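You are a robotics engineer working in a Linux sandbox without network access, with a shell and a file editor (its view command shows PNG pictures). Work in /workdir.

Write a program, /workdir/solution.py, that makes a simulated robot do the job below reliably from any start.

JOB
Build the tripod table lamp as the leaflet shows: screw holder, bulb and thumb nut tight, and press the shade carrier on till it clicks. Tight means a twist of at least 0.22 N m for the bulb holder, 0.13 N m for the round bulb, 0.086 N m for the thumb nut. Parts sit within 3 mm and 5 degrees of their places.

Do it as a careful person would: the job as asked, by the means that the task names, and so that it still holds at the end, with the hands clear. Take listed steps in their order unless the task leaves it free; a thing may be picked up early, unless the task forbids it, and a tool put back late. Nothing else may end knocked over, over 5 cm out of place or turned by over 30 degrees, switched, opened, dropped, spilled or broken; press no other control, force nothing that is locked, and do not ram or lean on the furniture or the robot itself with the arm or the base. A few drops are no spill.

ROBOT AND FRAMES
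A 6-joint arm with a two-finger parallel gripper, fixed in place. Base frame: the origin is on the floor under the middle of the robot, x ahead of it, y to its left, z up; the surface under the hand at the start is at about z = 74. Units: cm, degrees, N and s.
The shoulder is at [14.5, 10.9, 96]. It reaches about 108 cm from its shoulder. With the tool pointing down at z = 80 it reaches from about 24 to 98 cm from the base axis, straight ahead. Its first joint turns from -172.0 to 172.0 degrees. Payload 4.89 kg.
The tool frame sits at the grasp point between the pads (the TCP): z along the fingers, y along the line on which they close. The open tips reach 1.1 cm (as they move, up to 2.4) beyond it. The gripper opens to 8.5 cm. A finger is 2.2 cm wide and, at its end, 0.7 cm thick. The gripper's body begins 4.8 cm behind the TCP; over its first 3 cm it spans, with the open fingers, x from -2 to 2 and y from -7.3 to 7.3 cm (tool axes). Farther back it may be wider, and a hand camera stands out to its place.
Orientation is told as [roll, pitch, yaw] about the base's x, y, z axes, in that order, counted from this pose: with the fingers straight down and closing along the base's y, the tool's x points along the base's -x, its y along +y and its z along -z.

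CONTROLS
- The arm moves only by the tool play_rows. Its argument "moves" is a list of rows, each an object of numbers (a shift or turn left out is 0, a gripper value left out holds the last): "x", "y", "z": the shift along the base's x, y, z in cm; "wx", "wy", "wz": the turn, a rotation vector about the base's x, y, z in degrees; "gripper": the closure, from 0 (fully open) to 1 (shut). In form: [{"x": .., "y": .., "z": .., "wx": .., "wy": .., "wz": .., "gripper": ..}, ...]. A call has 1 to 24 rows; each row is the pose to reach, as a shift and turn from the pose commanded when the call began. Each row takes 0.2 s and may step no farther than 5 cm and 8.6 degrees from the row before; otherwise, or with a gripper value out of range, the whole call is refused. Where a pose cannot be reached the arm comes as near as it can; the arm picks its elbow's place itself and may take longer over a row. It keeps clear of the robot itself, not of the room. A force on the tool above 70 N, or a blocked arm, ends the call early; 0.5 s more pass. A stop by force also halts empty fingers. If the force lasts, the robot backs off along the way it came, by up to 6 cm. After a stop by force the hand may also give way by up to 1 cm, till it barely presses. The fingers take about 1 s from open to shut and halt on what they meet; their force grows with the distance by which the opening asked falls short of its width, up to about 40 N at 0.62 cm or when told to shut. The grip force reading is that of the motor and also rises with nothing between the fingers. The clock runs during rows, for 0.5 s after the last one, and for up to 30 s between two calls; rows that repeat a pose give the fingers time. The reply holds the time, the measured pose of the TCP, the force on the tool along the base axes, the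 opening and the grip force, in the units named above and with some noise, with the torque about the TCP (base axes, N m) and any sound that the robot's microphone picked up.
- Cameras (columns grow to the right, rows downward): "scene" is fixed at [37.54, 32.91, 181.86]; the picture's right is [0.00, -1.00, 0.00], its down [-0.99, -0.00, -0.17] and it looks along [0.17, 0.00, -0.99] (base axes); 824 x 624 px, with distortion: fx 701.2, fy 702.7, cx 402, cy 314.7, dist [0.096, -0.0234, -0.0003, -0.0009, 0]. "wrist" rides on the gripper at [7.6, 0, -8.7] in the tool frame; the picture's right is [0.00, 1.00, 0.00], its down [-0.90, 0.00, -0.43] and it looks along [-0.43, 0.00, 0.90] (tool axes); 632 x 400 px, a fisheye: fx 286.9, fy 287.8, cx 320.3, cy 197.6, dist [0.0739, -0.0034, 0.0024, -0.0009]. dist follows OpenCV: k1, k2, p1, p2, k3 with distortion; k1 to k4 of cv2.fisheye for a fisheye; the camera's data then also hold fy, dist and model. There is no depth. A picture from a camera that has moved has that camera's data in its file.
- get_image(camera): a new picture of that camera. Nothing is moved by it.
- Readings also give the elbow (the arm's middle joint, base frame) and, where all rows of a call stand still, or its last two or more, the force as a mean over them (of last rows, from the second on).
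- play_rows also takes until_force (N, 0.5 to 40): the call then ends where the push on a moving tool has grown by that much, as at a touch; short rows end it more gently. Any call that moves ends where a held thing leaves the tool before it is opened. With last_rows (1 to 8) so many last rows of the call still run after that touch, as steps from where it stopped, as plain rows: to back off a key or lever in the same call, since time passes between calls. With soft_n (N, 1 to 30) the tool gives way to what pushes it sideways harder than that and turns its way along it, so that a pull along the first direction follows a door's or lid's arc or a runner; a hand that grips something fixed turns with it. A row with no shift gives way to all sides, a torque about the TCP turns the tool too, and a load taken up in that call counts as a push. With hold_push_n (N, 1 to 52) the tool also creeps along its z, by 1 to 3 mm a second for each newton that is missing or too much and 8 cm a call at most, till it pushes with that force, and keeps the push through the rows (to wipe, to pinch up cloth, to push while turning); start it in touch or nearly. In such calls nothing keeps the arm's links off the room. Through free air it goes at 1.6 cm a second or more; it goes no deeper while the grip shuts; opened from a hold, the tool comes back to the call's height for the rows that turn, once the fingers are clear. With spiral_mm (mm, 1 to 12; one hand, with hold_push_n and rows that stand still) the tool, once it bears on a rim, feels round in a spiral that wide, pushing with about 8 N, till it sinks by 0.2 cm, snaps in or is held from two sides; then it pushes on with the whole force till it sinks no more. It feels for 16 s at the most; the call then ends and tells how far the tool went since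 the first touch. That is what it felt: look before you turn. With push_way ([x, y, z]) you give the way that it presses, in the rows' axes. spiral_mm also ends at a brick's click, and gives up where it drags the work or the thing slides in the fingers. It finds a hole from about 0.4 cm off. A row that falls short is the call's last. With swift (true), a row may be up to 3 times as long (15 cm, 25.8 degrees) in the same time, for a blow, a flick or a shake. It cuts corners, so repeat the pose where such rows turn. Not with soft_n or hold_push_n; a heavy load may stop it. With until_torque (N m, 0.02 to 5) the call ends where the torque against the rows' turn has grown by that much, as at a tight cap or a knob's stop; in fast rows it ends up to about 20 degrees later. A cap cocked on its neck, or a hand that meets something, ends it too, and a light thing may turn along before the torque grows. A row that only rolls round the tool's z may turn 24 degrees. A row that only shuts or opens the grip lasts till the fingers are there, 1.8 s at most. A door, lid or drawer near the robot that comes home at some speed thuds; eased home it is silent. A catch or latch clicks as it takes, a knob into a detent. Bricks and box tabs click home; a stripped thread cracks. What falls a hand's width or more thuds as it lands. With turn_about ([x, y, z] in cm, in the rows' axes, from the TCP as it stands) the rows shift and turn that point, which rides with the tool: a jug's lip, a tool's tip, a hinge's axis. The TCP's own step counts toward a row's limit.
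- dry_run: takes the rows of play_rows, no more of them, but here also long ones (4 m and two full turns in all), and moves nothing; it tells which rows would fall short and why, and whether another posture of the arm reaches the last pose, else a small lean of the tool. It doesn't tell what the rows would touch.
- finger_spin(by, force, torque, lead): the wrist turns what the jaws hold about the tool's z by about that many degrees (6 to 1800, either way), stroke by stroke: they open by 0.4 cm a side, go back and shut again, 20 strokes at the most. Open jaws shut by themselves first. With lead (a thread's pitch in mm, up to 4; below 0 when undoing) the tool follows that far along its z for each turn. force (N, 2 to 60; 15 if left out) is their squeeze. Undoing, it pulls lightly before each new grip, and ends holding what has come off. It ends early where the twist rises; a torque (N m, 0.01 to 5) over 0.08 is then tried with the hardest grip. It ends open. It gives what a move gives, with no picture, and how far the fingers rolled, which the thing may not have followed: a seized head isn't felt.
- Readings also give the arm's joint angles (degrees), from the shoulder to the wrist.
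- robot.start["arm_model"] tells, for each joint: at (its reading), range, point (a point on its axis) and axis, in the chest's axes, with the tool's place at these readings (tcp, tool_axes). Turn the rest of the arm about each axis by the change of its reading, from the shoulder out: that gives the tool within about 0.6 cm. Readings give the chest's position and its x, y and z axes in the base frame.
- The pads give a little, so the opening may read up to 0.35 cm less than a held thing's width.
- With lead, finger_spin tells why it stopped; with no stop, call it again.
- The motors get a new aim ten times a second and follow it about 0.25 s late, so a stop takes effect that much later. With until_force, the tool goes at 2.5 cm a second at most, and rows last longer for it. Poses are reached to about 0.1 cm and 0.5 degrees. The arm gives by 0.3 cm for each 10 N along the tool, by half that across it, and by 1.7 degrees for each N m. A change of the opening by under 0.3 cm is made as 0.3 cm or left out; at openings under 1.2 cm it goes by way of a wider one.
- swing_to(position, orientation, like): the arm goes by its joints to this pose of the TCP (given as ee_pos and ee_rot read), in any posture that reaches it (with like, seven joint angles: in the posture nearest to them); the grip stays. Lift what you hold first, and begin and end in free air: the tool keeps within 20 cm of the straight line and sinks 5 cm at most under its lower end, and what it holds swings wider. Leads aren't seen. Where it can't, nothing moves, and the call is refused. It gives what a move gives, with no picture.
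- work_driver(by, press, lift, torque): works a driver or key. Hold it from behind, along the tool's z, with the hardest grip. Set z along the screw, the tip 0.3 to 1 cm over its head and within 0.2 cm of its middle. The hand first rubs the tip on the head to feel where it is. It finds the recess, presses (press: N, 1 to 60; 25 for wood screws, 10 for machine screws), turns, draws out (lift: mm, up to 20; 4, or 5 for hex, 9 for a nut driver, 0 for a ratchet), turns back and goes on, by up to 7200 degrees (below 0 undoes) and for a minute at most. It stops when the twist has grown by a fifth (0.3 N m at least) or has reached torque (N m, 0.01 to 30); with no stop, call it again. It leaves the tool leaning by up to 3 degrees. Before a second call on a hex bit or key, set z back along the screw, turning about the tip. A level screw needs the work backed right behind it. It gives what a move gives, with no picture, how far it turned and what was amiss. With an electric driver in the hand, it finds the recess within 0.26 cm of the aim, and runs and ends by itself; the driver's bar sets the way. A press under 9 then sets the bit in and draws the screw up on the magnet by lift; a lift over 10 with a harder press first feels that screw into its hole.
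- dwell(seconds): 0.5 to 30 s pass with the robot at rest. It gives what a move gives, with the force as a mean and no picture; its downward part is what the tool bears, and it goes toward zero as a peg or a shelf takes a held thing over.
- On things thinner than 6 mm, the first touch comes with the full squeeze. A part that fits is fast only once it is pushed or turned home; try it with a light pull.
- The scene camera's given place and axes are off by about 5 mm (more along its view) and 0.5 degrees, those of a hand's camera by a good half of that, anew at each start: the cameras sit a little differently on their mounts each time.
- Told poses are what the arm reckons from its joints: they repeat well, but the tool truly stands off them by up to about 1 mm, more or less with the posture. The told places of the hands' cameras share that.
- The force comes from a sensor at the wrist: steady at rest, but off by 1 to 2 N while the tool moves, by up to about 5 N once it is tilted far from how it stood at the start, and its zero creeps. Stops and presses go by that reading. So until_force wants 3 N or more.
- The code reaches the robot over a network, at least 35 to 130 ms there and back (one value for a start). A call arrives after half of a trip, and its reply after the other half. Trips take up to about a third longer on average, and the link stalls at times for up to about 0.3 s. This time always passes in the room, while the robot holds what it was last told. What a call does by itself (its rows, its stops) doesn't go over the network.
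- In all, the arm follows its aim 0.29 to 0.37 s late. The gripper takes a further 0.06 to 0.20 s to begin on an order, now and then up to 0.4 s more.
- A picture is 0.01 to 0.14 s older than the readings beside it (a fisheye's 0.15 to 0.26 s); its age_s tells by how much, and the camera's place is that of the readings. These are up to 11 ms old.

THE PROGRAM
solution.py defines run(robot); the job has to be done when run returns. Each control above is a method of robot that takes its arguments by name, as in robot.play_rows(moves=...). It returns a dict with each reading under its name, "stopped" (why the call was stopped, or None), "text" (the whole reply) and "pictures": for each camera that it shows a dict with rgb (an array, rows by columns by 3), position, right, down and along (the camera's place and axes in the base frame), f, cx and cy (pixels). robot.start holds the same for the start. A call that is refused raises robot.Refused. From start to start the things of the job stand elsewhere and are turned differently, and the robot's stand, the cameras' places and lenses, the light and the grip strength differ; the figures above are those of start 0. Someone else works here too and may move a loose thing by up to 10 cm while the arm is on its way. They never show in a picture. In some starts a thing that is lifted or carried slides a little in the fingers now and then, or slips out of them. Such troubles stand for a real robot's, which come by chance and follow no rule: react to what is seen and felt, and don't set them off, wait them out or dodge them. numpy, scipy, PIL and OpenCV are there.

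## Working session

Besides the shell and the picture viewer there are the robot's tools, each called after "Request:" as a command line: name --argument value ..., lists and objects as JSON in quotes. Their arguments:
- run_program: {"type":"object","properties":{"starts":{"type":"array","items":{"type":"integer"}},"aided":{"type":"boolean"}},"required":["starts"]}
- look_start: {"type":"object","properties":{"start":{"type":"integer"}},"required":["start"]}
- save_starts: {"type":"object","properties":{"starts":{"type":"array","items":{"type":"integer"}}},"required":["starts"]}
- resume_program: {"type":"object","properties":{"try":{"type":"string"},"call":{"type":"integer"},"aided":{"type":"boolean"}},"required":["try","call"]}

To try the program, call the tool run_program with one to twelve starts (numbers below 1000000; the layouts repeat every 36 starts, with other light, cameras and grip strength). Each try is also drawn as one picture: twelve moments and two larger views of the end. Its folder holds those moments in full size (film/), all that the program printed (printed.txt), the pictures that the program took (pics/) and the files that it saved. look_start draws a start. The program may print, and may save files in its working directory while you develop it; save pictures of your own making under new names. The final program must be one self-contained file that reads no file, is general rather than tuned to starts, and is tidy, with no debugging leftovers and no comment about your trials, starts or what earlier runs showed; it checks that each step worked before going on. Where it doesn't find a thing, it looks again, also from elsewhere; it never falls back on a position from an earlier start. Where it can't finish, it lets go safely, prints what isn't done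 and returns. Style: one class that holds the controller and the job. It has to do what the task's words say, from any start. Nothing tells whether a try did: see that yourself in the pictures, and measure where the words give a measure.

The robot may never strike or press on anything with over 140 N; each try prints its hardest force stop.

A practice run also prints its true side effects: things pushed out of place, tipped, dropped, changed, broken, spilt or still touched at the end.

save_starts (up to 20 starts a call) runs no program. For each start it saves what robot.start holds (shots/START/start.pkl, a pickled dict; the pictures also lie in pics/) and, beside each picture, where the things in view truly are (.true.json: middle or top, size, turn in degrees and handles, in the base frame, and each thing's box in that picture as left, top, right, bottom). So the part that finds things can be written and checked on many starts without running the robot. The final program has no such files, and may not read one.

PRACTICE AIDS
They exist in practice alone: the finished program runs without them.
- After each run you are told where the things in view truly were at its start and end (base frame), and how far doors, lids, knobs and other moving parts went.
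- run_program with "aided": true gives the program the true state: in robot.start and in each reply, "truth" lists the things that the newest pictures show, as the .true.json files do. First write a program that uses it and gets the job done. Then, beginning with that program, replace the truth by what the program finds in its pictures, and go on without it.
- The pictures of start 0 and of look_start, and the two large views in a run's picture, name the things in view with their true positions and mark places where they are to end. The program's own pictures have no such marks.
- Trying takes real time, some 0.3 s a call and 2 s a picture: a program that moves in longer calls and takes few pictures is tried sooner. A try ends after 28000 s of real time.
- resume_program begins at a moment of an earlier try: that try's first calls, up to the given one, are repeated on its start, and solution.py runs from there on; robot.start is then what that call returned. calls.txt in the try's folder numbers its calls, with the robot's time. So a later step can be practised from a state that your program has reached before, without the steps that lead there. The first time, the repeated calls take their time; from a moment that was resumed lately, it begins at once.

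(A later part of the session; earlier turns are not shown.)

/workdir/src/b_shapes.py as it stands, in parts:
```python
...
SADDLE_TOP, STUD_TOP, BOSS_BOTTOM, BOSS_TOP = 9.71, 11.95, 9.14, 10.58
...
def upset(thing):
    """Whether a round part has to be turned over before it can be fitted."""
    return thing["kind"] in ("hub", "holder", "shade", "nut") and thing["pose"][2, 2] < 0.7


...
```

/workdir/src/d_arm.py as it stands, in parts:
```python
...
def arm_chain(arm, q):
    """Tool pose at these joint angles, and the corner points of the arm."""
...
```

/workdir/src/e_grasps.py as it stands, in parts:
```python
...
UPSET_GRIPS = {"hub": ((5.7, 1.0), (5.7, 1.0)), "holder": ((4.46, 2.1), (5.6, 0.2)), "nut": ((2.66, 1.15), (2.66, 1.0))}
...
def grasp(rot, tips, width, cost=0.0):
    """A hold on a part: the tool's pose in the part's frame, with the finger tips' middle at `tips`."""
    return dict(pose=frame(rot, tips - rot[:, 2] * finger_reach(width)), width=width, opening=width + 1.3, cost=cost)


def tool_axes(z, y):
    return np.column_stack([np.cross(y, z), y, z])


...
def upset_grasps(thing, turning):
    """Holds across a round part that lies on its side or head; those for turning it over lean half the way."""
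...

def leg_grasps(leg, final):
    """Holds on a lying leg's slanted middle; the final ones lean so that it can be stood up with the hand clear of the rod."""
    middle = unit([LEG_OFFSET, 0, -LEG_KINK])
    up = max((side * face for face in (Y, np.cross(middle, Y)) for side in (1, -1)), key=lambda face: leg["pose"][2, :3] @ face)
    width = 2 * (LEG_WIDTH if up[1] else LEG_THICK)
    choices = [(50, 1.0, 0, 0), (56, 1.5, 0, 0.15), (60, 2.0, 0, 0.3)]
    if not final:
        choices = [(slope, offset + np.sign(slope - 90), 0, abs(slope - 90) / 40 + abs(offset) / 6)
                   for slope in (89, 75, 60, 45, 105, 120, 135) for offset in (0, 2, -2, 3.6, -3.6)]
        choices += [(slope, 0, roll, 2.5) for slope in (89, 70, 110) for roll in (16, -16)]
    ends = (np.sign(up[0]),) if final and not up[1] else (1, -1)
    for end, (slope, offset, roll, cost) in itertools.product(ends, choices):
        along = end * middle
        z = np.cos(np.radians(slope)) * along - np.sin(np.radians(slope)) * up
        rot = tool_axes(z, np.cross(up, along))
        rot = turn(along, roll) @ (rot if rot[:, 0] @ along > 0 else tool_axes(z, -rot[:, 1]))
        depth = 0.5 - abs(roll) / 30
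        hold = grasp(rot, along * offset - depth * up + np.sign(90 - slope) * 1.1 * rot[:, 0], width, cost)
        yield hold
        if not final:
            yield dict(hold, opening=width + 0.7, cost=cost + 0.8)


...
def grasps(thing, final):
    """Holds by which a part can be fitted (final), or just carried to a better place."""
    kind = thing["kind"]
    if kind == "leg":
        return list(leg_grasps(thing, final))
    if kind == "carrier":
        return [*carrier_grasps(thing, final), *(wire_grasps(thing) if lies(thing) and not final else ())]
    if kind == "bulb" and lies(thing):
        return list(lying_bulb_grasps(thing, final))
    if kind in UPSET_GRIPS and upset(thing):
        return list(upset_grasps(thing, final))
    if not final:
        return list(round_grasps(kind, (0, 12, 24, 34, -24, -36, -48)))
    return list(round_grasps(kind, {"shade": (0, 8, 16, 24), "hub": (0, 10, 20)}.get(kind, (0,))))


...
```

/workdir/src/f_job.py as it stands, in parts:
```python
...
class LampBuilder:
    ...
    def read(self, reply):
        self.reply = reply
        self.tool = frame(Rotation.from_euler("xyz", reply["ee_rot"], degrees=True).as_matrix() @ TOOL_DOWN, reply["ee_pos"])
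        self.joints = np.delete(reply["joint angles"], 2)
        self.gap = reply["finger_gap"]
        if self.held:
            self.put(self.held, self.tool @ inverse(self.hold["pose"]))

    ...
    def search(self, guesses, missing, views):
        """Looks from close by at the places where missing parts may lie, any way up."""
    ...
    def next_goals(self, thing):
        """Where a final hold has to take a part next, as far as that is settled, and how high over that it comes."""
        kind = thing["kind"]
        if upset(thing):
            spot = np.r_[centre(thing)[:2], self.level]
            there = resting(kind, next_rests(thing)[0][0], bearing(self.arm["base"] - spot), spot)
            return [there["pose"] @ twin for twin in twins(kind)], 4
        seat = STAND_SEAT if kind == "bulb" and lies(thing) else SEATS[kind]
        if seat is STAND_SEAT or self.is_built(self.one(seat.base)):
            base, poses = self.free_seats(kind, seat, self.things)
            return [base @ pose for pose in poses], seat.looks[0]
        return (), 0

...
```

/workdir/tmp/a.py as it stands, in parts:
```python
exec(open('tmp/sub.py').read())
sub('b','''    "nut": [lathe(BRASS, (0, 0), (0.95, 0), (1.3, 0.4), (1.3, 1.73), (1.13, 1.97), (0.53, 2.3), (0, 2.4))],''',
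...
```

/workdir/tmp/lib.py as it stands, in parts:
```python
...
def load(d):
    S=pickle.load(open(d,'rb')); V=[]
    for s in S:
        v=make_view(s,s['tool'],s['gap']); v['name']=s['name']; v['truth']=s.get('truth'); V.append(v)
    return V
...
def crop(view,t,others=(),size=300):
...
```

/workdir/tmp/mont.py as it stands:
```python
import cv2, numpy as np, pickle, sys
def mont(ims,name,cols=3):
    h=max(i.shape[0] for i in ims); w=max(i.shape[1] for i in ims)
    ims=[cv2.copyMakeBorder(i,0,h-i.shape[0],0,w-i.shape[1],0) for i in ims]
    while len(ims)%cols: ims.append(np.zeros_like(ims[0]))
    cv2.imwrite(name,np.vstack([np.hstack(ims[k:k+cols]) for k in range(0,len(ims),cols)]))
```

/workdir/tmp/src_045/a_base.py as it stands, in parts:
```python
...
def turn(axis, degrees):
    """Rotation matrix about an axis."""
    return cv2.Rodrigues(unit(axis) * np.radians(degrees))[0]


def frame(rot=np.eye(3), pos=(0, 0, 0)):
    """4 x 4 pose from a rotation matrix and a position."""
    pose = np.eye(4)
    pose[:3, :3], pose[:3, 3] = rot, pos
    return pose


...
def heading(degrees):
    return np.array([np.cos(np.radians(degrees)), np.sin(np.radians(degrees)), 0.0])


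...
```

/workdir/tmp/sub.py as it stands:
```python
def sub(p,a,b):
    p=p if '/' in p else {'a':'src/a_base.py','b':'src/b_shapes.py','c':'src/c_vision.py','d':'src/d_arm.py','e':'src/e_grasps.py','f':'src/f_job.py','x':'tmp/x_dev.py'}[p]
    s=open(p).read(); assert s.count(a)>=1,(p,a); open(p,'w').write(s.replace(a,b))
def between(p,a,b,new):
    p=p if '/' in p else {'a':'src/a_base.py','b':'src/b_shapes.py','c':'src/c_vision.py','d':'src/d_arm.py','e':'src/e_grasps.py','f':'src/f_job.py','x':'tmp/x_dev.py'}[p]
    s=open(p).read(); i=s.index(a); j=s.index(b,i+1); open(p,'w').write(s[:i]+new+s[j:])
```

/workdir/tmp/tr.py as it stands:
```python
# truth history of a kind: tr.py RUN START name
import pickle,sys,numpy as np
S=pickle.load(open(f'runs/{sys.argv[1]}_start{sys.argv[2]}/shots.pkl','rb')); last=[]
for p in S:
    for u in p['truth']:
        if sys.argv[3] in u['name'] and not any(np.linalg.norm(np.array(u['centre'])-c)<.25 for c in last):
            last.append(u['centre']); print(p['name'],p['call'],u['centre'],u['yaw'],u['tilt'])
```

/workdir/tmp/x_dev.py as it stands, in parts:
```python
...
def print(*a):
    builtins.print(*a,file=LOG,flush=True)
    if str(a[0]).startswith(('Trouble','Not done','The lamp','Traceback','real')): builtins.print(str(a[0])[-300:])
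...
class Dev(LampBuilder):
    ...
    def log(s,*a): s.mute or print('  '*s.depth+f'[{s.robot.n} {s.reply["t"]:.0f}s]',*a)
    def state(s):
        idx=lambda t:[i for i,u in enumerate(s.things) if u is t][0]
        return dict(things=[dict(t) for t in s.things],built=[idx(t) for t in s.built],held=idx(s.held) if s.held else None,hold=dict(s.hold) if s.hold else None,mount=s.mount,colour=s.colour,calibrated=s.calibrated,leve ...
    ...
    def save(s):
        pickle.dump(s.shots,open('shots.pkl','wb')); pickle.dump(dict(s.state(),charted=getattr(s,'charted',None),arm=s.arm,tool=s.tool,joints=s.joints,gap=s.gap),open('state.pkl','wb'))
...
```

```bash
cd /workdir && head -12 runs/068_start119/log.txt | cut -c1-220
```

```text
[0 1707s] F [-0.8, -0.6, -9.9] [0.17, 0.15, 0.02] [ 36.05  70.02 101.31]
[2 1709s] [('drum shade', [36.2, 69.9, 95.3], 1), ('shade carrier', [36.1, 70.0, 95.4], 1), ('thumb nut', [36.2, 70.0, 102.4], 1)] [-0.4, -0.8, -11.1]
[3 1710s] back F [0.1, -1.2, -0.8] [ 36.08  70.04 101.31]
[5 1713s] centre [-0.24 -0.03  0.13  1.27 -0.97  0.2 ]
[5 1713s] screw nut
      [6] finger_spin {'fingers rolled': 1040.0, 'strokes': 7} gap 4.03
      [7] finger_spin {'fingers rolled': 900.0, 'strokes': 6} gap 3.97
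      [8] finger_spin {'stopped': 'the twist at the wrist rose to the torque asked for', 'fingers rolled': 199.0, 'strokes': 4} gap 4.03
  [8 1879s] tighten nut
    [15 1889s] twist 0.018 q6 -60 F [0.9, 0.2, 1.2]
    [26 1902s] twist 0.077 q6 -35 F [0.2, -0.4, 6.0]
    [31 1908s] twist 0.100 q6 -30 F [0.0, -0.7, 6.4]
```

```bash
cd /workdir; awk '/\] insert leg/{f=1} f' runs/066_start115/log.txt | head -30 | cut -c1-170; echo; awk '/\] insert leg/{n++} n==3' runs/066_start116/log.txt | head -24 | cut -c1-170; grep -n "Trouble" -B4 -A3 runs/066_start116/log.txt | cut -c1-170 | head -30
```

```text
  [58 115s] insert leg
    [58 115s] pick leg [81. 18. 75.] cost 0.15 q [ -1.  50.  95. 176.  77. 159.]
    [64 150s] refit leg ['18'] OK 0.91 moved [-0.12  0.01  0.   -0.   -0.    0.37] err [-0.03  0.04  0.03] tilt 90.0/90
    [69 158s] held gap 1.19 F [0.1, 0.6, -1.1]
    [74 176s] refit foot ['19'] OK 0.88 moved [-0.05 -0.06 -0.04  0.    0.   -0.06] err [-0.1   0.03 -0.04] tilt 0.0/0 yaw -0.4
    [74 176s] hold leg 19 0.51 -> 0.87 (82) in tool [ 0.23  0.13  0.09  0.51  1.25 -0.32] err [ 0.35 -0.54  0.33] tilt 21.5/150
    [79 187s] sink 2.04 of 3.00 True z 76.69 calls 3 F [2.0, 1.7, 1.0]
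    [84 196s] sink 0.65 of 1.20 True z 76.46 calls 2 F [2.0, 2.6, 0.8]
    [87 200s] sink 0.34 of 0.90 True z 76.51 calls 2 F [0.0, 1.3, 0.3]
    [90 206s] sink 0.87 of 1.32 True z 76.39 calls 2 F [2.3, 1.4, -0.7]
    [94 212s] sink 0.38 of 0.80 True z 76.43 calls 3 F [1.4, 1.3, -0.3]
    [95 215s] stand_up corner [ 0.75 -0.04  1.13] pivot 7.0 F [ 2.16  3.39 -0.4 ]
    [97 220s] sink 0.51 of 1.60 True z 75.52 calls 2 F [3.5, 3.3, -0.8]
    [104 231s] sink 0.47 of 1.20 True z 76.60 calls 2 F [1.9, 1.7, 1.6]
    [110 240s] sink 0.69 of 1.20 True z 76.36 calls 2 F [1.9, 2.1, 1.8]
    [112 244s] sink 0.24 of 0.90 True z 76.42 calls 1 F [0.3, 0.4, 0.1]
    [116 251s] sink 0.76 of 1.32 True z 76.39 calls 3 F [2.8, 0.5, 0.4]
    [121 258s] sink 0.22 of 0.80 True z 76.38 calls 4 F [2.5, 1.5, -0.3]
    [122 261s] stand_up corner [ 1.06 -0.04  1.07] pivot 10.5 F [ 1.38  3.4  -0.2 ]
    [124 267s] sink 0.65 of 1.60 True z 75.43 calls 2 F [3.5, 2.6, -0.9]
    [131 279s] sink 0.58 of 1.20 True z 76.48 calls 2 F [1.7, 2.3, 1.4]
    [133 283s] sink 0.88 of 0.90 False z 76.50 calls 1 F [1.9, 2.0, -0.7]
    [134 285s] set_down
      [139 302s] hold leg 20 0.49 -> 0.77 (79) in tool [-0.01 -0.09  0.01 -0.7   1.4  -0.33] err [-0.13 -0.05  0.84] tilt 91.6/74
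      [142 311s] sink 1.64 of 2.53 True z 75.20 calls 2 F [1.2, 0.4, 1.6]
      [146 316s] refit leg ['21'] OK 0.94 moved [-0.08  0.1   0.   -0.   -0.   -0.47] err [-0.1   0.04  0.03] tilt 90.0/90
Trouble: the leg doesn't go on.
[147 320s] survey
  [182 396s] refit foot ['29', '28', '31', '24', '22'] OK 0.83 moved [ 0.09  0.01  0.06  0.    0.   -0.29] err [-0.01  0.05  0.02] tilt 0.0/0 yaw 0.3
  [182 396s] find_turn foot True 0.87 [-0.01 -0.   -0.03  0.    0.    0.04] err [-0.02  0.04 -0.01] tilt 0.0/0 yaw 0.4

  [197 388s] insert leg
    [197 388s] pick leg [63. 46. 75.] cost 0.30 q [ 33.  60.  53.  86. 105. -27.]
    [201 401s] refit leg ['33'] OK 0.95 moved [ 0.08 -0.01  0.    0.    0.   -0.12] err [-0.14 -0.02  0.03] tilt 90.0/90
    [207 410s] held gap 1.2 F [0.5, 0.1, -0.6]
    [211 419s] refit foot ['34'] OK 0.86 moved [ 0.02 -0.05  0.07  0.    0.    0.24] err [-0.05 -0.08 -0.13] tilt 0.0/0 yaw 0.1
    [211 419s] hold leg 34 0.68 -> 0.90 (71) in tool [ 0.03  0.08  0.08  0.32  1.   -0.46] err [ 0.45 -0.23  0.19] tilt 158.9/26
    [217 431s] sink 1.73 of 3.00 True z 76.92 calls 3 F [1.8, -2.6, -0.6]
    [222 439s] sink 0.59 of 1.20 True z 76.73 calls 2 F [1.2, -2.7, -0.8]
    [225 443s] sink 0.29 of 0.90 True z 76.75 calls 2 F [1.2, -3.8, -1.5]
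    [228 449s] sink 0.90 of 1.32 True z 76.62 calls 2 F [1.6, -3.7, -1.9]
    [231 453s] sink 0.12 of 0.80 True z 76.64 calls 2 F [1.8, -3.9, -1.9]
    [232 455s] stand_up corner [ 0.51 -0.08  1.43] pivot 5.0 F [-3.92 -5.81 -1.5 ]
    [234 460s] sink 0.58 of 1.60 True z 75.73 calls 2 F [4.0, -6.7, -2.5]
    [241 471s] sink 0.34 of 1.20 True z 76.88 calls 2 F [1.6, -3.1, -0.9]
    [245 478s] sink 0.62 of 1.20 True z 76.67 calls 2 F [1.7, -2.4, -0.4]
    [248 483s] sink 0.39 of 0.90 True z 76.72 calls 2 F [1.3, -3.6, -1.9]
    [251 488s] sink 0.52 of 1.32 True z 76.63 calls 2 F [1.8, -4.0, -1.6]
    [254 491s] sink 0.15 of 0.80 True z 76.63 calls 2 F [1.4, -3.5, -2.0]
    [255 494s] stand_up corner [ 0.8  -0.02  1.41] pivot 8.7 F [-4.54 -5.48 -3.4 ]
    [257 500s] sink 1.07 of 1.60 True z 75.22 calls 2 F [3.9, -6.9, -3.0]
  [261 505s] refit leg ['35'] OK 0.95 moved [-0.1   0.08 -0.03 -0.03 -1.29  0.5 ] err [-0.09 -0.09 -0.16] tilt 178.7/0
[261 505s] choose_site
  [261 505s] insert bulb
    [261 505s] pick bulb [21. 40. 74.] cost 0.00 q [ 27.  18. 138. 143.  65.  61.]
169-    [570 1160s] pick shade [19. 88. 74.] cost 0.00 q [ 73.  66.  29.  95.  90. -20.]
170-    [575 1170s] refit shade ['61'] OK 0.74 moved [-0.02  0.03  0.    0.    0.   -0.06] err [-0.06 -0.08 -0.01] tilt 0.0/0 yaw -0.4
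171-      [582] play_rows {'stopped': 'stopped in row 6: the held thing left the tool; the commanded pose is now the measured one'} gap 0.0
172-    [582 1181s] short, left [-0.02 -0.09 -0.05 -0.    0.1   0.1 ] q [ 72.7  65.4  23.3  88.8  89.9 -19.8] F [0.6, -0.1, 0.2] T [0.02, 0.1, -0.01] stopped in row 6: th
173:Trouble: the shade slipped out of the fingers.
174-[583 1182s] survey
175-  [627 1276s] refit foot ['72', '73', '62', '70', '63'] OK 0.69 moved [0.1  0.1  0.09 0.   0.   0.  ] err [-0.08 -0.07 -0.11] tilt 0.0/0 yaw -0.3
176-  [627 1276s] refit stand ['70', '69', '63', '62', '71'] OK 0.86 moved [-0.06 -0.01  0.    0.    0.    0.  ] 
--
187-     carrier [32.22 68.13 95.26] err [-0.08  0.03 -0.13] tilt 0.0/1
188-     nut [10.84 65.91 75.2 ] err [-0.06 -0.09  0.  ] tilt 0.0/0
189-     mount [ 0.3   0.31  0.07  0.19  0.42 -0.3 ]
190-[655 1395s] fit shade
191:Trouble: the shade wasn't found.
192-[656 1428s] survey
193-  [703 1534s] refit foot ['95', '94', '93', '83', '96'] OK 0.67 moved [-0.04  0.02 -0.06  0.    0.    0.  ] err [-0.12 -0.06 -0.17] tilt 0.0/0 yaw -0.3
194-  [703 1534s] refit stand ['84', '92', '91', '85', '83'] OK 0.85 moved [-0.05  0.03  0.    0.    0.    0.  ] 
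```

```bash
cd /workdir && sed -n '176,212p' runs/066_start116/log.txt | grep -v "^     \(leg\|hub\|hol\|bulb\|stand\|nut\|mount\|carr\)" | cut -c1-190; python3 tmp/tr.py 066 116 "drum shade"; sed -n '/^def colour_slices/,$p' src/c_vision.py | sed -n 1,190p
```

```text
  [627 1276s] refit stand ['70', '69', '63', '62', '71'] OK 0.86 moved [-0.06 -0.01  0.    0.    0.    0.  ] 
  [627 1276s] refit nut ['73', '74', '72', '62', '63'] OK 0.76 moved [-0.07  0.    0.    0.    0.    0.  ] err [-0.06 -0.09  0.  ] tilt 0.0/0
  [627 1276s] search
     foot [32.22 68.13 81.99] err [-0.08 -0.07 -0.11] tilt 0.0/0 yaw -0.3
[655 1395s] fit shade
Trouble: the shade wasn't found.
[656 1428s] survey
  [703 1534s] refit foot ['95', '94', '93', '83', '96'] OK 0.67 moved [-0.04  0.02 -0.06  0.    0.    0.  ] err [-0.12 -0.06 -0.17] tilt 0.0/0 yaw -0.3
  [703 1534s] refit stand ['84', '92', '91', '85', '83'] OK 0.85 moved [-0.05  0.03  0.    0.    0.    0.  ] 
  [703 1534s] refit nut ['95', '96', '83', '93', '84'] OK 0.71 moved [-0.05 -0.02  0.    0.    0.    0.  ] err [-0.11 -0.11  0.  ] tilt 0.0/0
  [703 1534s] search
     foot [32.18 68.14 81.93] err [-0.12 -0.06 -0.17] tilt 0.0/0 yaw -0.3
     shade [18.67 79.96 79.29] err [-0.13 -0.04 -0.01] tilt 0.0/0 yaw -0.1
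[715 1578s] fit shade
  [715 1578s] insert shade
    [715 1578s] pick shade [19. 80. 74.] cost 0.00 q [ 71.  50.  58. 109.  90. -18.]
    [720 1613s] refit shade ['101'] OK 0.76 moved [-0.03  0.04  0.    0.    0.   -0.02] err [-0.16 -0.   -0.01] tilt 0.0/0 yaw -0.1
0 3 [19.3, 87.9, 79.3] -137.0 0
75 631 [18.8, 80.0, 79.3] -140.0 0
102 729 [32.2, 68.1, 108.1] 159.0 0
103 736 [32.2, 68.0, 99.3] 159.0 0
104 749 [32.2, 68.1, 95.3] 159.0 1
def colour_slices(views, level):
    """For each height, how well all views agree that a cell is warm, white or blue."""
    grids = [grid(SLICE_CELL, level + height) for height in SLICE_HEIGHTS]
    totals = np.zeros((len(grids), *grids[0].shape[:2], 4), np.float32)
    for view in views:
        image = np.dstack([np.log(0.1 + 0.9 * tones(view)), np.ones(view["mask"].shape, np.float32)]) * view["mask"][..., None]
        for total, cells in zip(totals, grids):
            total += sample(image, project(view, cells))
    return np.exp((totals[..., :3] - 1) / (totals[..., 3:] + 0.43))


def template(kind, rest):
    """For each slice that cuts a resting part, a mask that counts its inside up and its surroundings down."""
    surface = SHAPES[kind][0][1]
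    pieces = [piece for piece in SHAPES[kind] if piece[1] == surface]
    middle = centre(part(kind, rest)) * [1, 1, 0]
    n = int((max(part_box(kind)[1]) + 2.5) / SLICE_CELL)
    cells = np.mgrid[-n:n + 1, -n:n + 1, 0:1].reshape(3, -1).T * SLICE_CELL + middle
    d = np.array([shape_distance(pieces, apply(inverse(rest), cells + Z * h)) for h in SLICE_HEIGHTS])
    inside = (d < 0.15).reshape(len(d), 2 * n + 1, -1)
    around = ((d > 0.6) & (d < 1.6)).reshape(inside.shape) & inside.any((1, 2))[:, None, None]
    masks = (inside / inside.sum() - around / around.sum()).astype(np.float32)
    return {i: mask for i, mask in enumerate(masks) if mask.any()}


def proposals(kind, slices, level, count, upsets=()):
    """Likely resting poses of a kind of part, best first."""
    tone = {WHITE: 1, BLUE: 2}.get(SHAPES[kind][0][1], 0)
    planes = [np.ascontiguousarray(s[..., tone]) for s in slices]
    found = []
    for rest, period in [*RESTS[kind], *upsets]:
        masks = template(kind, rest)
        best, yaws = np.zeros_like(planes[0]), np.zeros_like(planes[0])
        for yaw in range(0, max(period, 1), 9 if kind in ("leg", "carrier", "shade") else 15):
            fit = 0
            for i, mask in masks.items():
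                spin = cv2.getRotationMatrix2D((len(mask) // 2,) * 2, yaw, 1)
                fit = fit + cv2.filter2D(planes[i], -1, cv2.warpAffine(mask, spin, mask.shape))
            yaws[fit > best], best = yaw, np.maximum(best, fit)
        for i, j in np.argwhere((best == ndimage.maximum_filter(best, 11)) & (best > 0.05)):
            found.append((best[i, j], resting(kind, rest, yaws[i, j], [*(AREA[0] + SLICE_CELL * np.array([i, j])), level])))
    return [thing for _, thing in sorted(found, key=lambda f: -f[0])[:count]]


def face_sockets(foot, views):
    """Turns the foot's frame till its sockets lie on the dark holes."""
    spots = apply(foot["pose"], [[heading(a + b) * SOCKET_RADIUS + Z * FOOT_TOP for a in range(120)] for b in (0, 120, 240)])
    light = sum(np.where(sample(v["mask"], project(v, spots)), sample(v["channels"], project(v, spots))[..., 0], 1) for v in views)
    foot["pose"] = foot["pose"] @ frame(turn(Z, ndimage.gaussian_filter1d(light.sum(0), 4, mode="wrap").argmin()))


def overlaps(a, b, share=0.2):
    """Whether two things would have to share much of their room."""
    if {a["kind"], b["kind"]} == {"bulb", "stand"} and not lies(a) and not lies(b):
        return False
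    return max((part_distance(t, placed_spheres(u)[:, :3], 0.2) < 0.2).mean() for t, u in ((a, b), (b, a))) > share


def lookalikes(thing):
    """Other resting poses that show nearly the same outline."""
    kind, pose = thing["kind"], thing["pose"]
    if kind == "leg":
        along = unit([LEG_OFFSET, 0, -LEG_KINK])
        return [pose @ frame(turn(along, flip), along * slide) for flip in (0, 180) for slide in (-0.9, 0, 0.9)]
    if kind == "bulb" and lies(thing):
        globe = frame(pos=apply(pose, Z * GLOBE_HEIGHT))
        return [globe @ frame(turn(Z, yaw)) @ inverse(globe) @ pose for yaw in range(30, 360, 30)]
    if kind == "carrier" and lies(thing):
        return [pose @ frame(turn(Z, roll)) for roll in (28, -28)]
    period = {"carrier": 180, "shade": 120}.get(kind, 0)
    return [pose @ frame(turn(Z, yaw)) for yaw in range(15, period, 15)]


def bulb_in(stand):
    return part("bulb", shifted(stand["pose"], STAND_FLOOR * Z))


def tried(thing, views, known):
    """Fits a proposed part to the views that show it best; returns its score and the part."""
    near = best_views(thing, views, 5)
    if len(near) < 2:
        return 0.0, thing
    if thing["kind"] == "foot":
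        face_sockets(thing, near)
    if thing["kind"] == "stand":
        known = known + [bulb_in(thing)]
    adjust([thing], near, *resting_slack(thing), (0.7, 0.5, 0.35, 0.25, 0.15), known)
    return score([thing], near, known), thing


def detect(kind, count, views, slices, level, known):
    """Finds up to `count` loose parts of a kind, each checked by its outline in several views."""
    found, least = [], FOUND if SHAPES[kind][0][1] == WHITE else SEEN
    stood = [bulb_in(t) for t in known if (kind, t["kind"]) == ("bulb", "stand")]
    for thing in stood + proposals(kind, slices, level, 30):
        sure = [t for merit, t in found if merit > SURE]
        if len(sure) < count and not any(overlaps(thing, t) for t in known + sure):
            found.append(tried(thing, views, known))
    chosen = []
    for merit, thing in sorted(found, key=lambda f: -f[0]):
        if merit > 0.7 * least and len(chosen) < count and not any(overlaps(thing, t) for t in known + chosen):
            rivals = [tried(part(kind, pose), views, known) for pose in lookalikes(thing)]
            merit, thing = max([(merit, thing)] + rivals, key=lambda f: f[0])
            chosen += [thing] * (merit > least)
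    return chosen


def suspects(kind, views, slices, level, known):
    """The few likeliest places, apart from each other, of a part that may lie any way up."""
    guesses = proposals(kind, slices, level, 60, UPSETS.get(kind, ()))
    trials = [tried(thing, views, known) for thing in guesses if not any(overlaps(thing, other, 0.6) for other in known)]
    chosen = []
    for merit, thing in sorted(trials, key=lambda trial: -trial[0]):
        if merit > 0.22 and all(np.linalg.norm(centre(thing) - centre(other)) > 4 for other in chosen):
            chosen.append(thing)
    return chosen[:4]


def propped(thing, level):
    """Ways in which a part may lie askew, with one side or all of it on something low."""
    kind, middle = thing["kind"], centre(thing)
    along = thing["pose"][:3, :3] @ [-0.37 * (kind == "leg"), 0, 1]
    for tilt, side in itertools.product((9, 18), (0, 180) if kind == "leg" else (0, 90, 180, 270)):
        pose = frame(turn(heading(bearing(along) + 90 + side), tilt), middle) @ shifted(thing["pose"], -middle)
        yield dict(part(kind, shifted(pose, (level - placed_spheres(part(kind, pose))[:, 2].min()) * Z)), askew=True)
    for height in (2 * LEG_THICK, FOOT_TOP):
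        yield dict(part(kind, shifted(thing["pose"], height * Z)), askew=True)


def hole_evidence(thing, views):
    """Above zero if a part's holes show dark where they face the camera, below zero if they don't."""
    contrasts = []
    for (piece, _, ring), view in itertools.product(SHAPES[thing["kind"]], views):
        middle = ring.mean(0)
        if piece == "mark" and unit(apply(inverse(thing["pose"]), view["pose"][:3, 3]) - middle)[2] * np.sign(middle[2] - 0.1) > 0.35:
            rings = apply(thing["pose"], [middle + size * (ring - middle) for size in (0.4, 1.8)])
            inside, outside = sample(view["channels"], project(view, rings))[..., 0].mean(1)
            contrasts.append(0.85 - inside / max(outside, 0.05))
    return 0.25 * np.clip(np.mean(contrasts or [0]), -0.5, 0.5)


def identify(guess, views, known, level):
    """The way of lying, at about a guess's place, that suits the views best: its score and the part."""
    kind, spot = guess["kind"], [*centre(guess)[:2], level]
    things = [resting(kind, rest, yaw, spot) for rest, period in RESTS[kind] + UPSETS.get(kind, [])
              for yaw in range(0, max(period, 1), 15 if kind in ("leg", "carrier", "shade") else 30)]
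    trials = sorted((tried(thing, views, known) for thing in [guess] + things), key=lambda trial: -trial[0])
    trials += [tried(part(kind, pose), views, known) for pose in lookalikes(trials[0][1])]
    if max(merit for merit, _ in trials) < SURE:
        askew = [tried(thing, views, known) for _, flat in trials[:5] for thing in propped(flat, level)]
        trials += [(merit - 0.08, thing) for merit, thing in askew]
    return max(((merit + hole_evidence(thing, views), thing) for merit, thing in trials
                if not any(overlaps(thing, other) for other in known)), key=lambda trial: trial[0], default=(0, guess))


def bare_table(view):
    """Pixels that show bare table: wide, smooth, grey regions."""
    smooth = cv2.GaussianBlur(view["channels"], None, 1.5) * np.float32([1, 0.7])
    slope = np.sqrt((cv2.Sobel(smooth, -1, 1, 0) ** 2 + cv2.Sobel(smooth, -1, 0, 1) ** 2).sum(2)) / 8
    plain = (slope < 0.019) & (abs(smooth[..., 1]) < 0.1) & (smooth[..., 0] > 0.35) & (view["mask"] > 0)
    plain = cv2.morphologyEx(plain.astype(np.uint8), cv2.MORPH_OPEN, np.ones((3, 3), np.uint8))
    _, labels, stats, _ = cv2.connectedComponentsWithStats(plain, connectivity=4)
    wide = np.flatnonzero(stats[:, cv2.CC_STAT_AREA] > 2500)
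    bare = np.isin(labels, wide[wide > 0]).astype(np.uint8)
    return cv2.morphologyEx(cv2.dilate(bare, np.ones((3, 3), np.uint8)), cv2.MORPH_CLOSE, np.ones((5, 5), np.uint8))


def hull(mask):
    corners = cv2.convexHull(np.argwhere(mask)[:, ::-1].astype(np.int32))
    return cv2.fillConvexPoly(np.zeros(mask.shape, np.uint8), corners, 1) > 0


def rectangle(mask):
    corners = cv2.boxPoints(cv2.minAreaRect(np.argwhere(mask)[:, ::-1].astype(np.int32)))
    return cv2.fillConvexPoly(np.zeros(mask.shape, np.uint8), corners.round().astype(np.int32), 1) > 0


def pieces_of(mask, least):
    """A mask without its connected pieces of less than `least` cells."""
    labels, _ = ndimage.label(mask)
    return mask & (np.bincount(labels.ravel())[labels] >= least)


def distances_to(thing, spots):
    """Distances of spots from a thing, as seen from above."""
    return KDTree(placed_spheres(thing)[:, :2]).query(spots[..., :2])[0]


def lean_back(heights, base):
    """Lowers the front of leaflets: tall things that lean away from a long, straight edge facing the robot."""
```

```bash
cd /workdir && cat > tmp/slips.py <<'E'
import re,glob,sys,collections
exec(open('tmp/lib.py').read())
R=collections.defaultdict(list); N=collections.Counter()
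arm=pickle.load(open('runs/066_start119/state.pkl','rb'))['arm']
for r in '044 045 047 053 056 057 063 065 066'.split():
  for d in glob.glob(f'runs/{r}_start*'):
    L=open(d+'/log.txt').read().split('\n'); k=None
    for i,l in enumerate(L):
        m=re.search(r'\] pick (\w+)',l)
        if m: k=m[1]; st='lift'; N[k]+=1
        if '] held' in l: st='go'
        if re.search(r'\] hold ',l): st='over'
        if l.startswith('Trouble') and 'slipped' in l:
            m=re.search(r'q \[([^\]]*)\]',L[i-1]) if 'short' in L[i-1] else None
            z=arm_chain(arm,np.array(m[1].split(),float))[0][2,3] if m else 0
            R[k].append('%s%.0f'%(st[0],z-74 if m else -1))
for k in N: print(k,N[k],sorted(R[k]))
E
python3 tmp/slips.py; sed -n '72,110p' src/b_shapes.py; sed -n '150,215p' src/b_shapes.py
```

```text
leg 255 ['g10', 'g21', 'l7', 'l7', 'l7', 'l7']
foot 174 ['l19']
bulb 150 []
hub 73 ['l6']
holder 76 []
carrier 88 ['g23', 'l6']
shade 79 ['g-1', 'g-1', 'g-1', 'g-1', 'g-1', 'g43', 'l16', 'l16', 'l17']
nut 113 ['g14', 'g17', 'g18', 'g23', 'g30', 'g38', 'g6', 'l7', 'l7', 'l7', 'l7', 'l7', 'o34', 'o38', 'o5']
# How a part can rest on the table: its pose there, and the turn after which it looks the same.
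UPRIGHT = frame()
RESTS = {
    "foot": [(UPRIGHT, 0)],
    "leg": [(frame(turn(X, 90 * s), Z * 0.73), 180) for s in (1, -1)],
    "hub": [(UPRIGHT, 0)],
    "holder": [(UPRIGHT, 0)],
    "stand": [(UPRIGHT, 0)],
    "bulb": [(frame(turn(Y, 73.5), Z * 0.53), 360)],
    "carrier": [*((frame(turn(Y, 101) @ turn(Z, 90 + roll), Z * 2.9), 360) for roll in (14, -14)),
                (frame(turn(Y, 90), Z * 2.75), 360), (UPRIGHT, 180)],
    "shade": [(UPRIGHT, 120)],
    "nut": [(UPRIGHT, 0)],
}

# How else it may lie after a fall: on its side, then on its head.
UPSETS = {
    "leg": [(frame(turn(Y, -71), Z * 0.89), 360)],
    "hub": [(frame(turn(Y, 90), Z * 2.85), 360), (frame(turn(Y, 180), Z * 2.0), 0)],
    "holder": [(frame(turn(Y, 102), Z * 2.82), 360), (frame(turn(Y, 180), Z * 3.58), 0)],
    "shade": [(frame(turn(Y, 90), Z * 8.85), 360)],
    "nut": [(frame(turn(Y, 90), Z * 1.3), 360), (frame(turn(Y, 141), Z * 2.23), 360), (frame(turn(Y, 180), Z * 2.4), 0)],
}


def polygon_distance(corners, points):
    """Signed distance of points in a plane from a polygon."""
    edge = np.roll(corners, -1, 0) - corners
    u, v = points[:, :1] - corners[:, 0], points[:, 1:] - corners[:, 1]
    t = np.clip((u * edge[:, 0] + v * edge[:, 1]) / (edge ** 2).sum(1), 0, 1)
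    nearest = np.sqrt(((u - t * edge[:, 0]) ** 2 + (v - t * edge[:, 1]) ** 2).min(1))
    crossed = ((v >= 0) != (v >= edge[:, 1])) & ((u * edge[:, 1] < v * edge[:, 0]) == (edge[:, 1] > 0))
    return np.where(crossed.sum(1) % 2, -nearest, nearest)


def shape_distance(shape, points):
    """Signed distance of points, given in the shape's own frame."""
    nearest = np.full(len(points), np.inf)
    for kind, _, data in shape:


def part(kind, pose):
    return dict(kind=kind, pose=pose)


def lies(thing):
    return thing["pose"][2, 2] < 0.9


def upset(thing):
    """Whether a round part has to be turned over before it can be fitted."""
    return thing["kind"] in ("hub", "holder", "shade", "nut") and thing["pose"][2, 2] < 0.7


def next_rests(thing):
    """The rests of an upset part that are a quarter turn nearer to upright."""
    return UPSETS[thing["kind"]][:1] if thing["pose"][2, 2] < -0.7 else RESTS[thing["kind"]]


def twins(kind):
    """Turns after which a part rests as before."""
    axis, step = {"leg": (Y, 180), "carrier": (Z, 180)}.get(kind, (Z, 20))
    return [frame(turn(axis, degrees)) for degrees in range(0, 360, step)]


def resting(kind, rest, yaw, spot):
    """A part in one of its rests, turned by `yaw`, with its middle over a spot on the table."""
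    return part(kind, frame(turn(Z, yaw), spot) @ shifted(rest, -centre(part(kind, rest)) * [1, 1, 0]))


def settled(thing, rests, level):
    """A part as it lies when tipped, the shortest way, into one of these rests."""
    kind, pose = thing["kind"], thing["pose"]
    rest = max((rest @ twin for rest, _ in rests for twin in twins(kind)), key=lambda rest: rest[2, :3] @ pose[2, :3])
    spin = pose[:3, :3] @ rest[:3, :3].T
    return resting(kind, rest, bearing([spin[0, 0] + spin[1, 1], spin[1, 0] - spin[0, 1]]), [*centre(thing)[:2], level])


def centre(thing):
    return apply(thing["pose"], part_box(thing["kind"])[0])


def tip(thing):
    """The middle of an upright part's lower end."""
    end = np.sign(thing["pose"][2, 2]) * np.array([LEG_OFFSET, 0, -LEG_HALF])
    return apply(thing["pose"], end * (thing["kind"] == "leg"))


def placed_spheres(thing):
    spheres = part_spheres(thing["kind"])
    return np.c_[apply(thing["pose"], spheres[:, :3]), spheres[:, 3]]


def part_distance(thing, points, within):
    """Distance of points from a part; beyond `within` it is only a lower bound."""
    middle, half = part_box(thing["kind"])
    local = apply(inverse(thing["pose"]), points)
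    d = np.linalg.norm(np.maximum(abs(local - middle) - half, 0), axis=1)
    near = d <= within
    if near.any():
        d[near] = shape_distance(SHAPES[thing["kind"]], local[near])
    return d


def lathe_contour(outline, eye, step):
```

```bash
cd /workdir && python3 tmp/tr.py 044 23 "drum shade"; python3 tmp/tr.py 064 98 "drum shade"; python3 tmp/tr.py 064 98 "lamp foot" | tail -1; ls runs/044_start23/film runs/064_start98/*.pkl; cat tmp/x_drop.py; sed -n '40,70p' src/b_shapes.py; python3 - <<'E'
from PIL import Image
a=Image.open('runs/044_start23/film.png'); b=Image.open('runs/064_start98/film.png')
m=Image.new('RGB',(1280,800)); m.paste(a.crop((0,600,1280,1000)),(0,0)); m.paste(b.crop((0,600,1280,1000)),(0,400)); m.save('tmp/m.png')
E
```

```text
0 3 [29.3, 93.5, 79.3] 133.0 0
93 729 [47.7, 63.9, 108.3] 149.0 1
94 732 [23.8, 40.6, 103.0] 149.0 18
95 735 [39.3, 29.3, 103.0] 125.0 18
96 738 [48.5, 12.4, 103.0] 100.0 18
97 741 [49.9, -6.6, 103.0] 75.0 18
98 744 [70.5, -10.3, 105.2] 143.0 23
99 747 [70.9, 8.1, 105.2] -4.0 23
100 750 [69.2, 17.1, 104.9] 166.0 20
101 753 [62.2, 33.5, 104.9] 19.0 20
102 756 [56.7, 41.3, 104.8] -170.0 20
103 759 [35.5, 58.4, 104.9] -146.0 20
104 762 [18.7, 64.1, 104.8] 67.0 19
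105 765 [9.2, 65.3, 104.9] -122.0 20
106 770 [50.5, 63.5, 80.7] 142.0 10
0 3 [66.2, 50.5, 79.3] 77.0 0
71 433 [48.1, 41.9, 82.1] -125.0 0
runs/064_start98/ck_0.pkl
runs/064_start98/ck_159.pkl
runs/064_start98/ck_224.pkl
runs/064_start98/ck_288.pkl
runs/064_start98/ck_437.pkl
runs/064_start98/ck_56.pkl
runs/064_start98/ck_603.pkl
runs/064_start98/ck_666.pkl
runs/064_start98/ck_756.pkl
runs/064_start98/ck_827.pkl
runs/064_start98/shots.pkl
runs/064_start98/state.pkl

runs/044_start23/film:
00_0s.png
01_38s.png
02_97s.png
03_172s.png
04_273s.png
05_401s.png
06_622s.png
07_856s.png
08_1108s.png
09_1362s.png
10_1680s.png
11_1911s.png
class Dropper(Dev):
    def __init__(s,robot):
        super().__init__(robot); s.rng=np.random.default_rng(int(np.asarray(robot.start['pictures']['wrist']['rgb']).sum()))
        s.drops={k:int(s.rng.integers(3)) if k=='leg' else int(s.rng.integers(2)) if k=='bulb' else 0 for k in s.rng.choice(KINDS,NDROP,replace=False)}; s.armed=False; print('drops',s.drops)
    def pick(s,t,hold,lift=4.0):
        super().pick(t,hold,lift); k=t['kind']
        if k in s.drops:
            s.armed=s.drops[k]==0; s.drops[k]-=1
    def go(s,goal):
        if not(s.armed and s.held): return super().go(goal)
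        s.armed=False; path=s.route(goal)
        if path is None: raise RuntimeError('no free way')
        k=int(s.rng.uniform()**1.7*0.8*len(path))
        if k: s.follow(path[:k])
        P=[p for a,b in zip([s.tool]+path[k:k+3],path[k:k+3]) for p in straight(a,b,4.5)]; g=float(np.clip(1-(s.hold['width']+1.5)/8.5,0,1))
        s.log('DROP',s.held['kind'],k,len(path),centre(s.held))
        s.read(s.robot.play_rows(moves=[dict(zip(ROW_KEYS,map(float,difference(s.tool,p))),gripper=g) for p in P+P[-1:]]))
        s.set_gap(s.hold['width']+2.5); s.pause(); t,s.held=s.held,None; s.lose(t,'was dropped')
def run(robot):
    d=Dropper(robot)
    try: MAIN(d)
    except Exception: print(traceback.format_exc())
    finally: d.save(); print('real %.0f s cpu %.0f s mem %d MB'%(time.time()-d.t0,time.process_time(),resource.getrusage(0).ru_maxrss/1024))
KINDS=['leg','hub','holder','bulb','carrier','shade','nut']; NDROP=3

def leg_piece():
    half = np.array([(LEG_OFFSET - LEG_WIDTH, -LEG_KINK), (LEG_OFFSET - LEG_WIDTH, -LEG_HALF),
                     (LEG_OFFSET + LEG_WIDTH, -LEG_HALF), (LEG_OFFSET + LEG_WIDTH, -LEG_KINK)])
    return "prism", WOOD, np.vstack([half, -half])


def globe_outline():
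    arc = np.radians(np.arange(-25, 90, 11.5))
    return [*zip(GLOBE_RADIUS * np.cos(arc), GLOBE_HEIGHT + GLOBE_RADIUS * np.sin(arc)),
            (0, GLOBE_HEIGHT + GLOBE_RADIUS)]


SHAPES = {
    "foot": [disc(WOOD, 7.51, FOOT_TOP, 0.13, 0.2), tube(STEEL, 0, 0.68, FOOT_TOP, 14.2), tube(STEEL, 0, 0.49, 14.2, ROD_TOP),
             socket_hole(0), socket_hole(120), socket_hole(240)],
    "leg": [leg_piece()],
    "hub": [disc(WOOD, 2.85, 2.0, 0.1, 0.19), round_hole(0.51, 2.0)],
    "holder": [lathe(WHITE, (0, 0), (2.77, 0), (2.8, 0.4), (2.22, 0.4), (2.22, 2.88), (2.13, 2.88), (2.13, 3.58), (0, 3.58)),
               round_hole(0.75, 3.5), round_hole(0.45, 0)],
    "stand": [tube(BLUE, 0, 2.4, 0, 2.0), round_hole(0.8, 2.0)],
    "bulb": [lathe(WHITE, (0, 1.48), (1.05, 1.48), (1.21, 2.7), (1.51, 3.46), *globe_outline()), tube(STEEL, 0, 0.55, 0, 1.48)],
    "carrier": [tube(BRASS, 2.33, 2.68, 0, 1.17), tube(BRASS, 0, 1.07, 8.95, SADDLE_TOP),
                tube(BRASS, 0, 0.26, SADDLE_TOP, STUD_TOP),
                *(wire(BRASS, (2.64 * s, 0, 1.17), (2.64 * s, 0, 7.9), 0.19) for s in (1, -1)),
                *(wire(BRASS, (2.64 * s, 0, 7.9), (s, 0, 9.27), 0.19) for s in (1, -1))],
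    "shade": [tube(BRASS, 0, 1.18, BOSS_BOTTOM, BOSS_TOP), round_hole(0.31, BOSS_TOP), tube(CLOTH, 8.54, 8.85, 0, 10.03),
              *(wire(BRASS, heading(a) * 1.3 + Z * 9.5, heading(a) * 8.3 + Z * 9.5, 0.17) for a in (0, 120, 240))],
    "nut": [lathe(BRASS, (0, 0), (0.9, 0), (0.92, 0.25), (1.3, 0.42), (1.3, 1.73), (1.13, 1.97), (0.53, 2.3), (0, 2.4)),
            round_hole(0.29, 0)],
}
```

View /workdir/tmp/m.png

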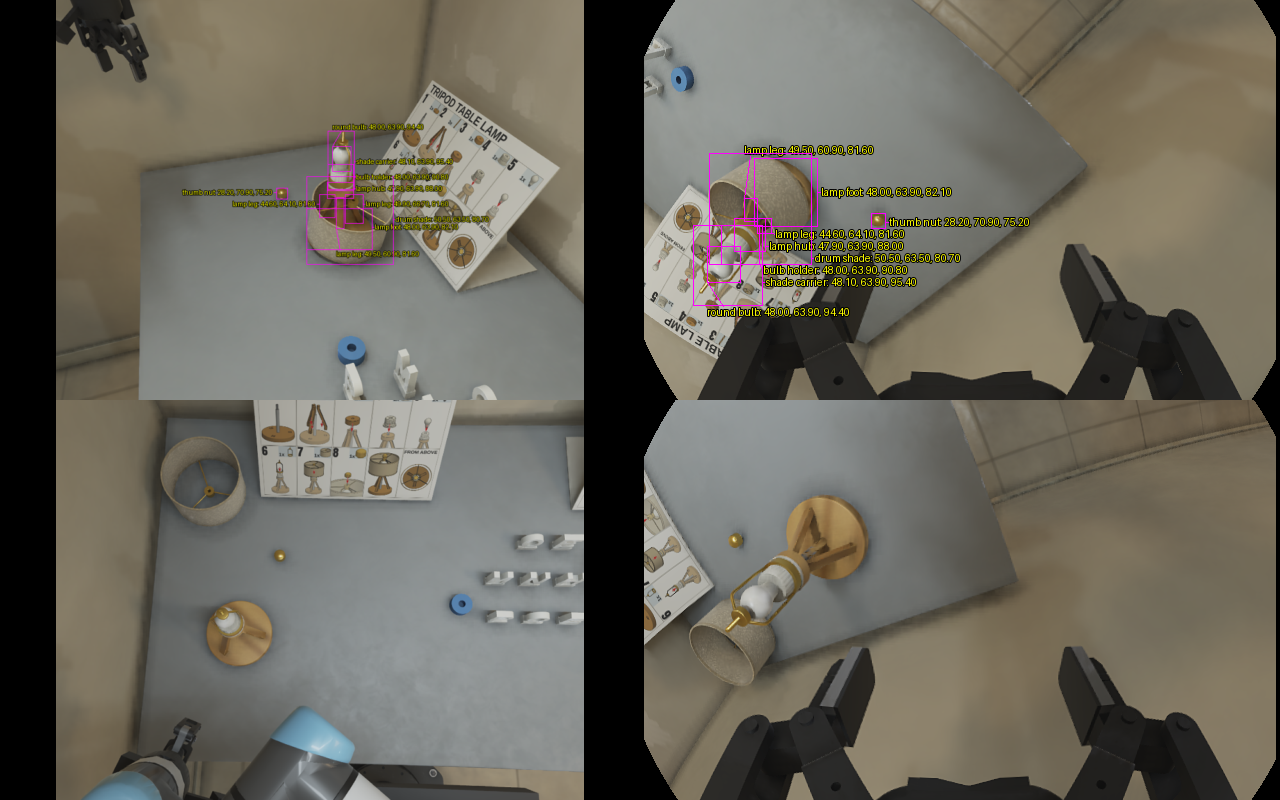

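```bash
cd /workdir && python3 - <<'E'
exec(open('tmp/sub.py').read())
sub('b','"shade": [(frame(turn(Y, 90), Z * 8.85), 360)],','"shade": [(frame(turn(Y, 90), Z * 8.85), 360), (frame(turn(Y, 180), Z * BOSS_TOP), 120)],')
sub('e','''def leg_grasps(leg, final):''','''def wall_grasps(shade, turning):
    """Holds on either rim of a shade that lies on its side or head; those for turning it over lean half the way."""
    up = shade["pose"][2, :3]
    tilts = (45, -45, 58, -58, 32, -32) if turning else range(-60, 61, 20)
    for (height, inward), azimuth, tilt, flip in itertools.product(((0.9, Z), (9.1, -Z)), range(0, 360, 20), tilts, (1, -1)):
        y = heading(azimuth)
        z = turn(y, tilt) @ inward
        if z @ up < -0.45 and abs(y @ up) < 0.3:
            cost = abs(abs(tilt) - 45) / 30 if turning else 1 + z @ up
            yield dict(grasp(tool_axes(z, flip * y), 8.7 * y + Z * height + z, 0.4, cost + abs(y @ up)), opening=2.4)


def leg_grasps(leg, final):''')
sub('e','''    if kind in UPSET_GRIPS and upset(thing):
        return list(upset_grasps(thing, final))''','''    if upset(thing):
        return list((wall_grasps if kind == "shade" else upset_grasps)(thing, final))''')
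E
sed -n '/^def resting_slack/,/^def /p' src/c_vision.py; cat tmp/chaos.sh; cat tmp/t_chaos.py; sed -n '830,845p' runs/064_start98/calls.txt | tr '\n' ';'; grep -n "DROP shade" -B3 -A3 runs/064_start98/log.txt | cut -c1-160
```

```text
def resting_slack(thing, shift=1.0, level=0.0):
    """Frame and slack for fitting a thing that rests on the table, or askew on something else."""
    pose, kind = thing["pose"], thing["kind"]
    if thing.get("askew"):
        return frame(pos=centre(thing)), (shift, shift, shift / 2, 6 * shift, 6 * shift, 10)
    if kind != "leg" and abs(pose[2, 2]) < 0.9:
        axes = turn(Z, bearing(pose[:3, 2]))
        return frame(axes, centre(thing)), (shift, shift, 0.1, 8 * (kind in ("carrier", "shade")), 2, 10)
    return frame(pos=centre(thing)), (shift, shift, level, 0, 0, 10 * (kind in ("foot", "leg", "carrier", "shade")))


def grid(cell, height):
#!/bin/bash
cd /workdir; export OMP_NUM_THREADS=1 OPENBLAS_NUM_THREADS=1
echo "$@" | tr ' ' '\n' | xargs -P2 -I{} sh -c "timeout ${T:-200} python3 tmp/t_chaos.py {} 2>&1 | tail -1 | grep . || echo {} timeout"
# mock: the whole job with one part dropped or moved at a random pick
exec(open('tmp/t_sim.py').read().split("if __name__")[0])
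import io,contextlib
class Chaos(Sim):
    def __init__(s,seed,kind=None,how=None):
        super().__init__(seed%36); s.rng=rng=np.random.default_rng(seed)
        s.how=how or rng.choice(['drop','move']); s.kind=kind or rng.choice(['leg','leg','leg','hub','holder','bulb','carrier','carrier','shade','shade','nut','nut']+['foot']*(s.how=='move'))
        s.count=rng.integers(3) if s.kind=='leg' else rng.integers(2) if s.kind=='bulb' and s.how=='drop' else 0
        if s.kind=='foot': s.count=0
    def free(s,u,t):
        c=centre(u); ix=(c[:2]-AREA[0]).astype(int)
        return s.clearance(placed_spheres(u),s.others(*s.group(t)))>-.15 and ndimage.distance_transform_edt(s.table)[tuple(ix)]>1.5
    def pick(s,t,hold,lift=4.0):
        hit=t['kind']==s.kind and s.count==0
        if t['kind']==s.kind: s.count-=1
        if not hit: return super().pick(t,hold,lift)
        rng=s.rng; c=centre(t); kind=t['kind']
        for _ in range(2000):
            if s.how=='move' and not(kind=='bulb' and not lies(t)):
                u=part(kind,frame(turn(Z,rng.uniform(-30,30)),c+heading(rng.uniform(0,360))*rng.uniform(3,10))@shifted(t['pose'],-c))
            else:
                R=RESTS[kind]*2+(UPSETS.get(kind,[]) if kind!='shade' else []); f=rng.uniform()**2*(s.how=='drop')
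                spot=np.r_[((1-f)*c+f*centre(s.one('foot')))[:2]+rng.normal(0,6,2),74]; u=resting(kind,R[rng.integers(len(R))][0],rng.uniform(0,360),spot)
            if s.free(u,t): break
        s.put(t,u['pose']); s.ev.append('<<%s %s t%.0f gap %.1f r %.0f>>'%(s.how,kind,angle(t['pose'][:3,2],Z),s.clearance(placed_spheres(u),s.others(*s.group(t))),np.linalg.norm((centre(t)-s.arm['base'])[:2])))
        raise RuntimeError('chaos')
    def attempt(s,step):
        for k in range(4):
            if k:
                try: s.rise(); s.gap=8.5; s.go(s.lookout(60,50,0,40)); s.put_back()
                except RuntimeError as e: s.ev.append(f'** {e}')
            if Sim.attempt(s,step): return True
            if s.ev[-1]=='** chaos': s.ev.pop()
            elif k and s.ev[-1] in s.ev[:-1]: break
        return False
if __name__=='__main__':
  for a in sys.argv[1:]:
    a=a.split(','); s=Chaos(int(a[0]),*a[1:]); t0=time.time(); ims=[picture(s)]
    if V: s.build()
    else:
        with contextlib.redirect_stdout(io.StringIO()) as o: s.build()
    print(','.join(a),'OK' if len(s.built)==9 else f'FAIL {len(s.built)}','%.0fs'%(time.time()-t0),'; '.join(s.ev),flush=True)
    if os.environ.get('P'): mont(ims+[picture(s)],'tmp/m.png',2)
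830 1772.8 s play_rows;831 1773.8 s dwell;832 1773.9 s get_image;833 1775.4 s play_rows;834 1777.9 s play_rows;835 1779.0 s play_rows;836 1780.7 s play_rows;837 1782.5 s play_rows;838 1785.3 s play_rows;839 1786.8 s play_rows;840 1788.3 s play_rows;841 1789.3 s dwell;842 1790.4 s play_rows;843 1793.5 s play_rows;844 1795.2 s play_rows;845 1796.3 s dwell;281-    [827 1764s] pick shade [66. 51. 74.] cost 0.00 q [ 30.  47.  65. 112.  90.  23.]
282-    [832 1774s] refit shade ['111'] OK 0.72 moved [-0.06 -0.04  0.    0.    0.   -0.25] err [-0.14  0.15 -0.01] tilt 0.0/0 yaw 0.3
283-    [837 1782s] held gap 2.24 F [-0.1, 0.0, -1.1]
284:    [838 1785s] DROP shade 8 12 [ 59.2   44.54 108.08]
285-Trouble: the shade was dropped.
286-[842 1790s] survey
287-  [872 1845s] refit foot ['113', '114', '112', '115'] OK 0.60 moved [0.09 0.01 0.07 0.   0.   0.  ] 
```

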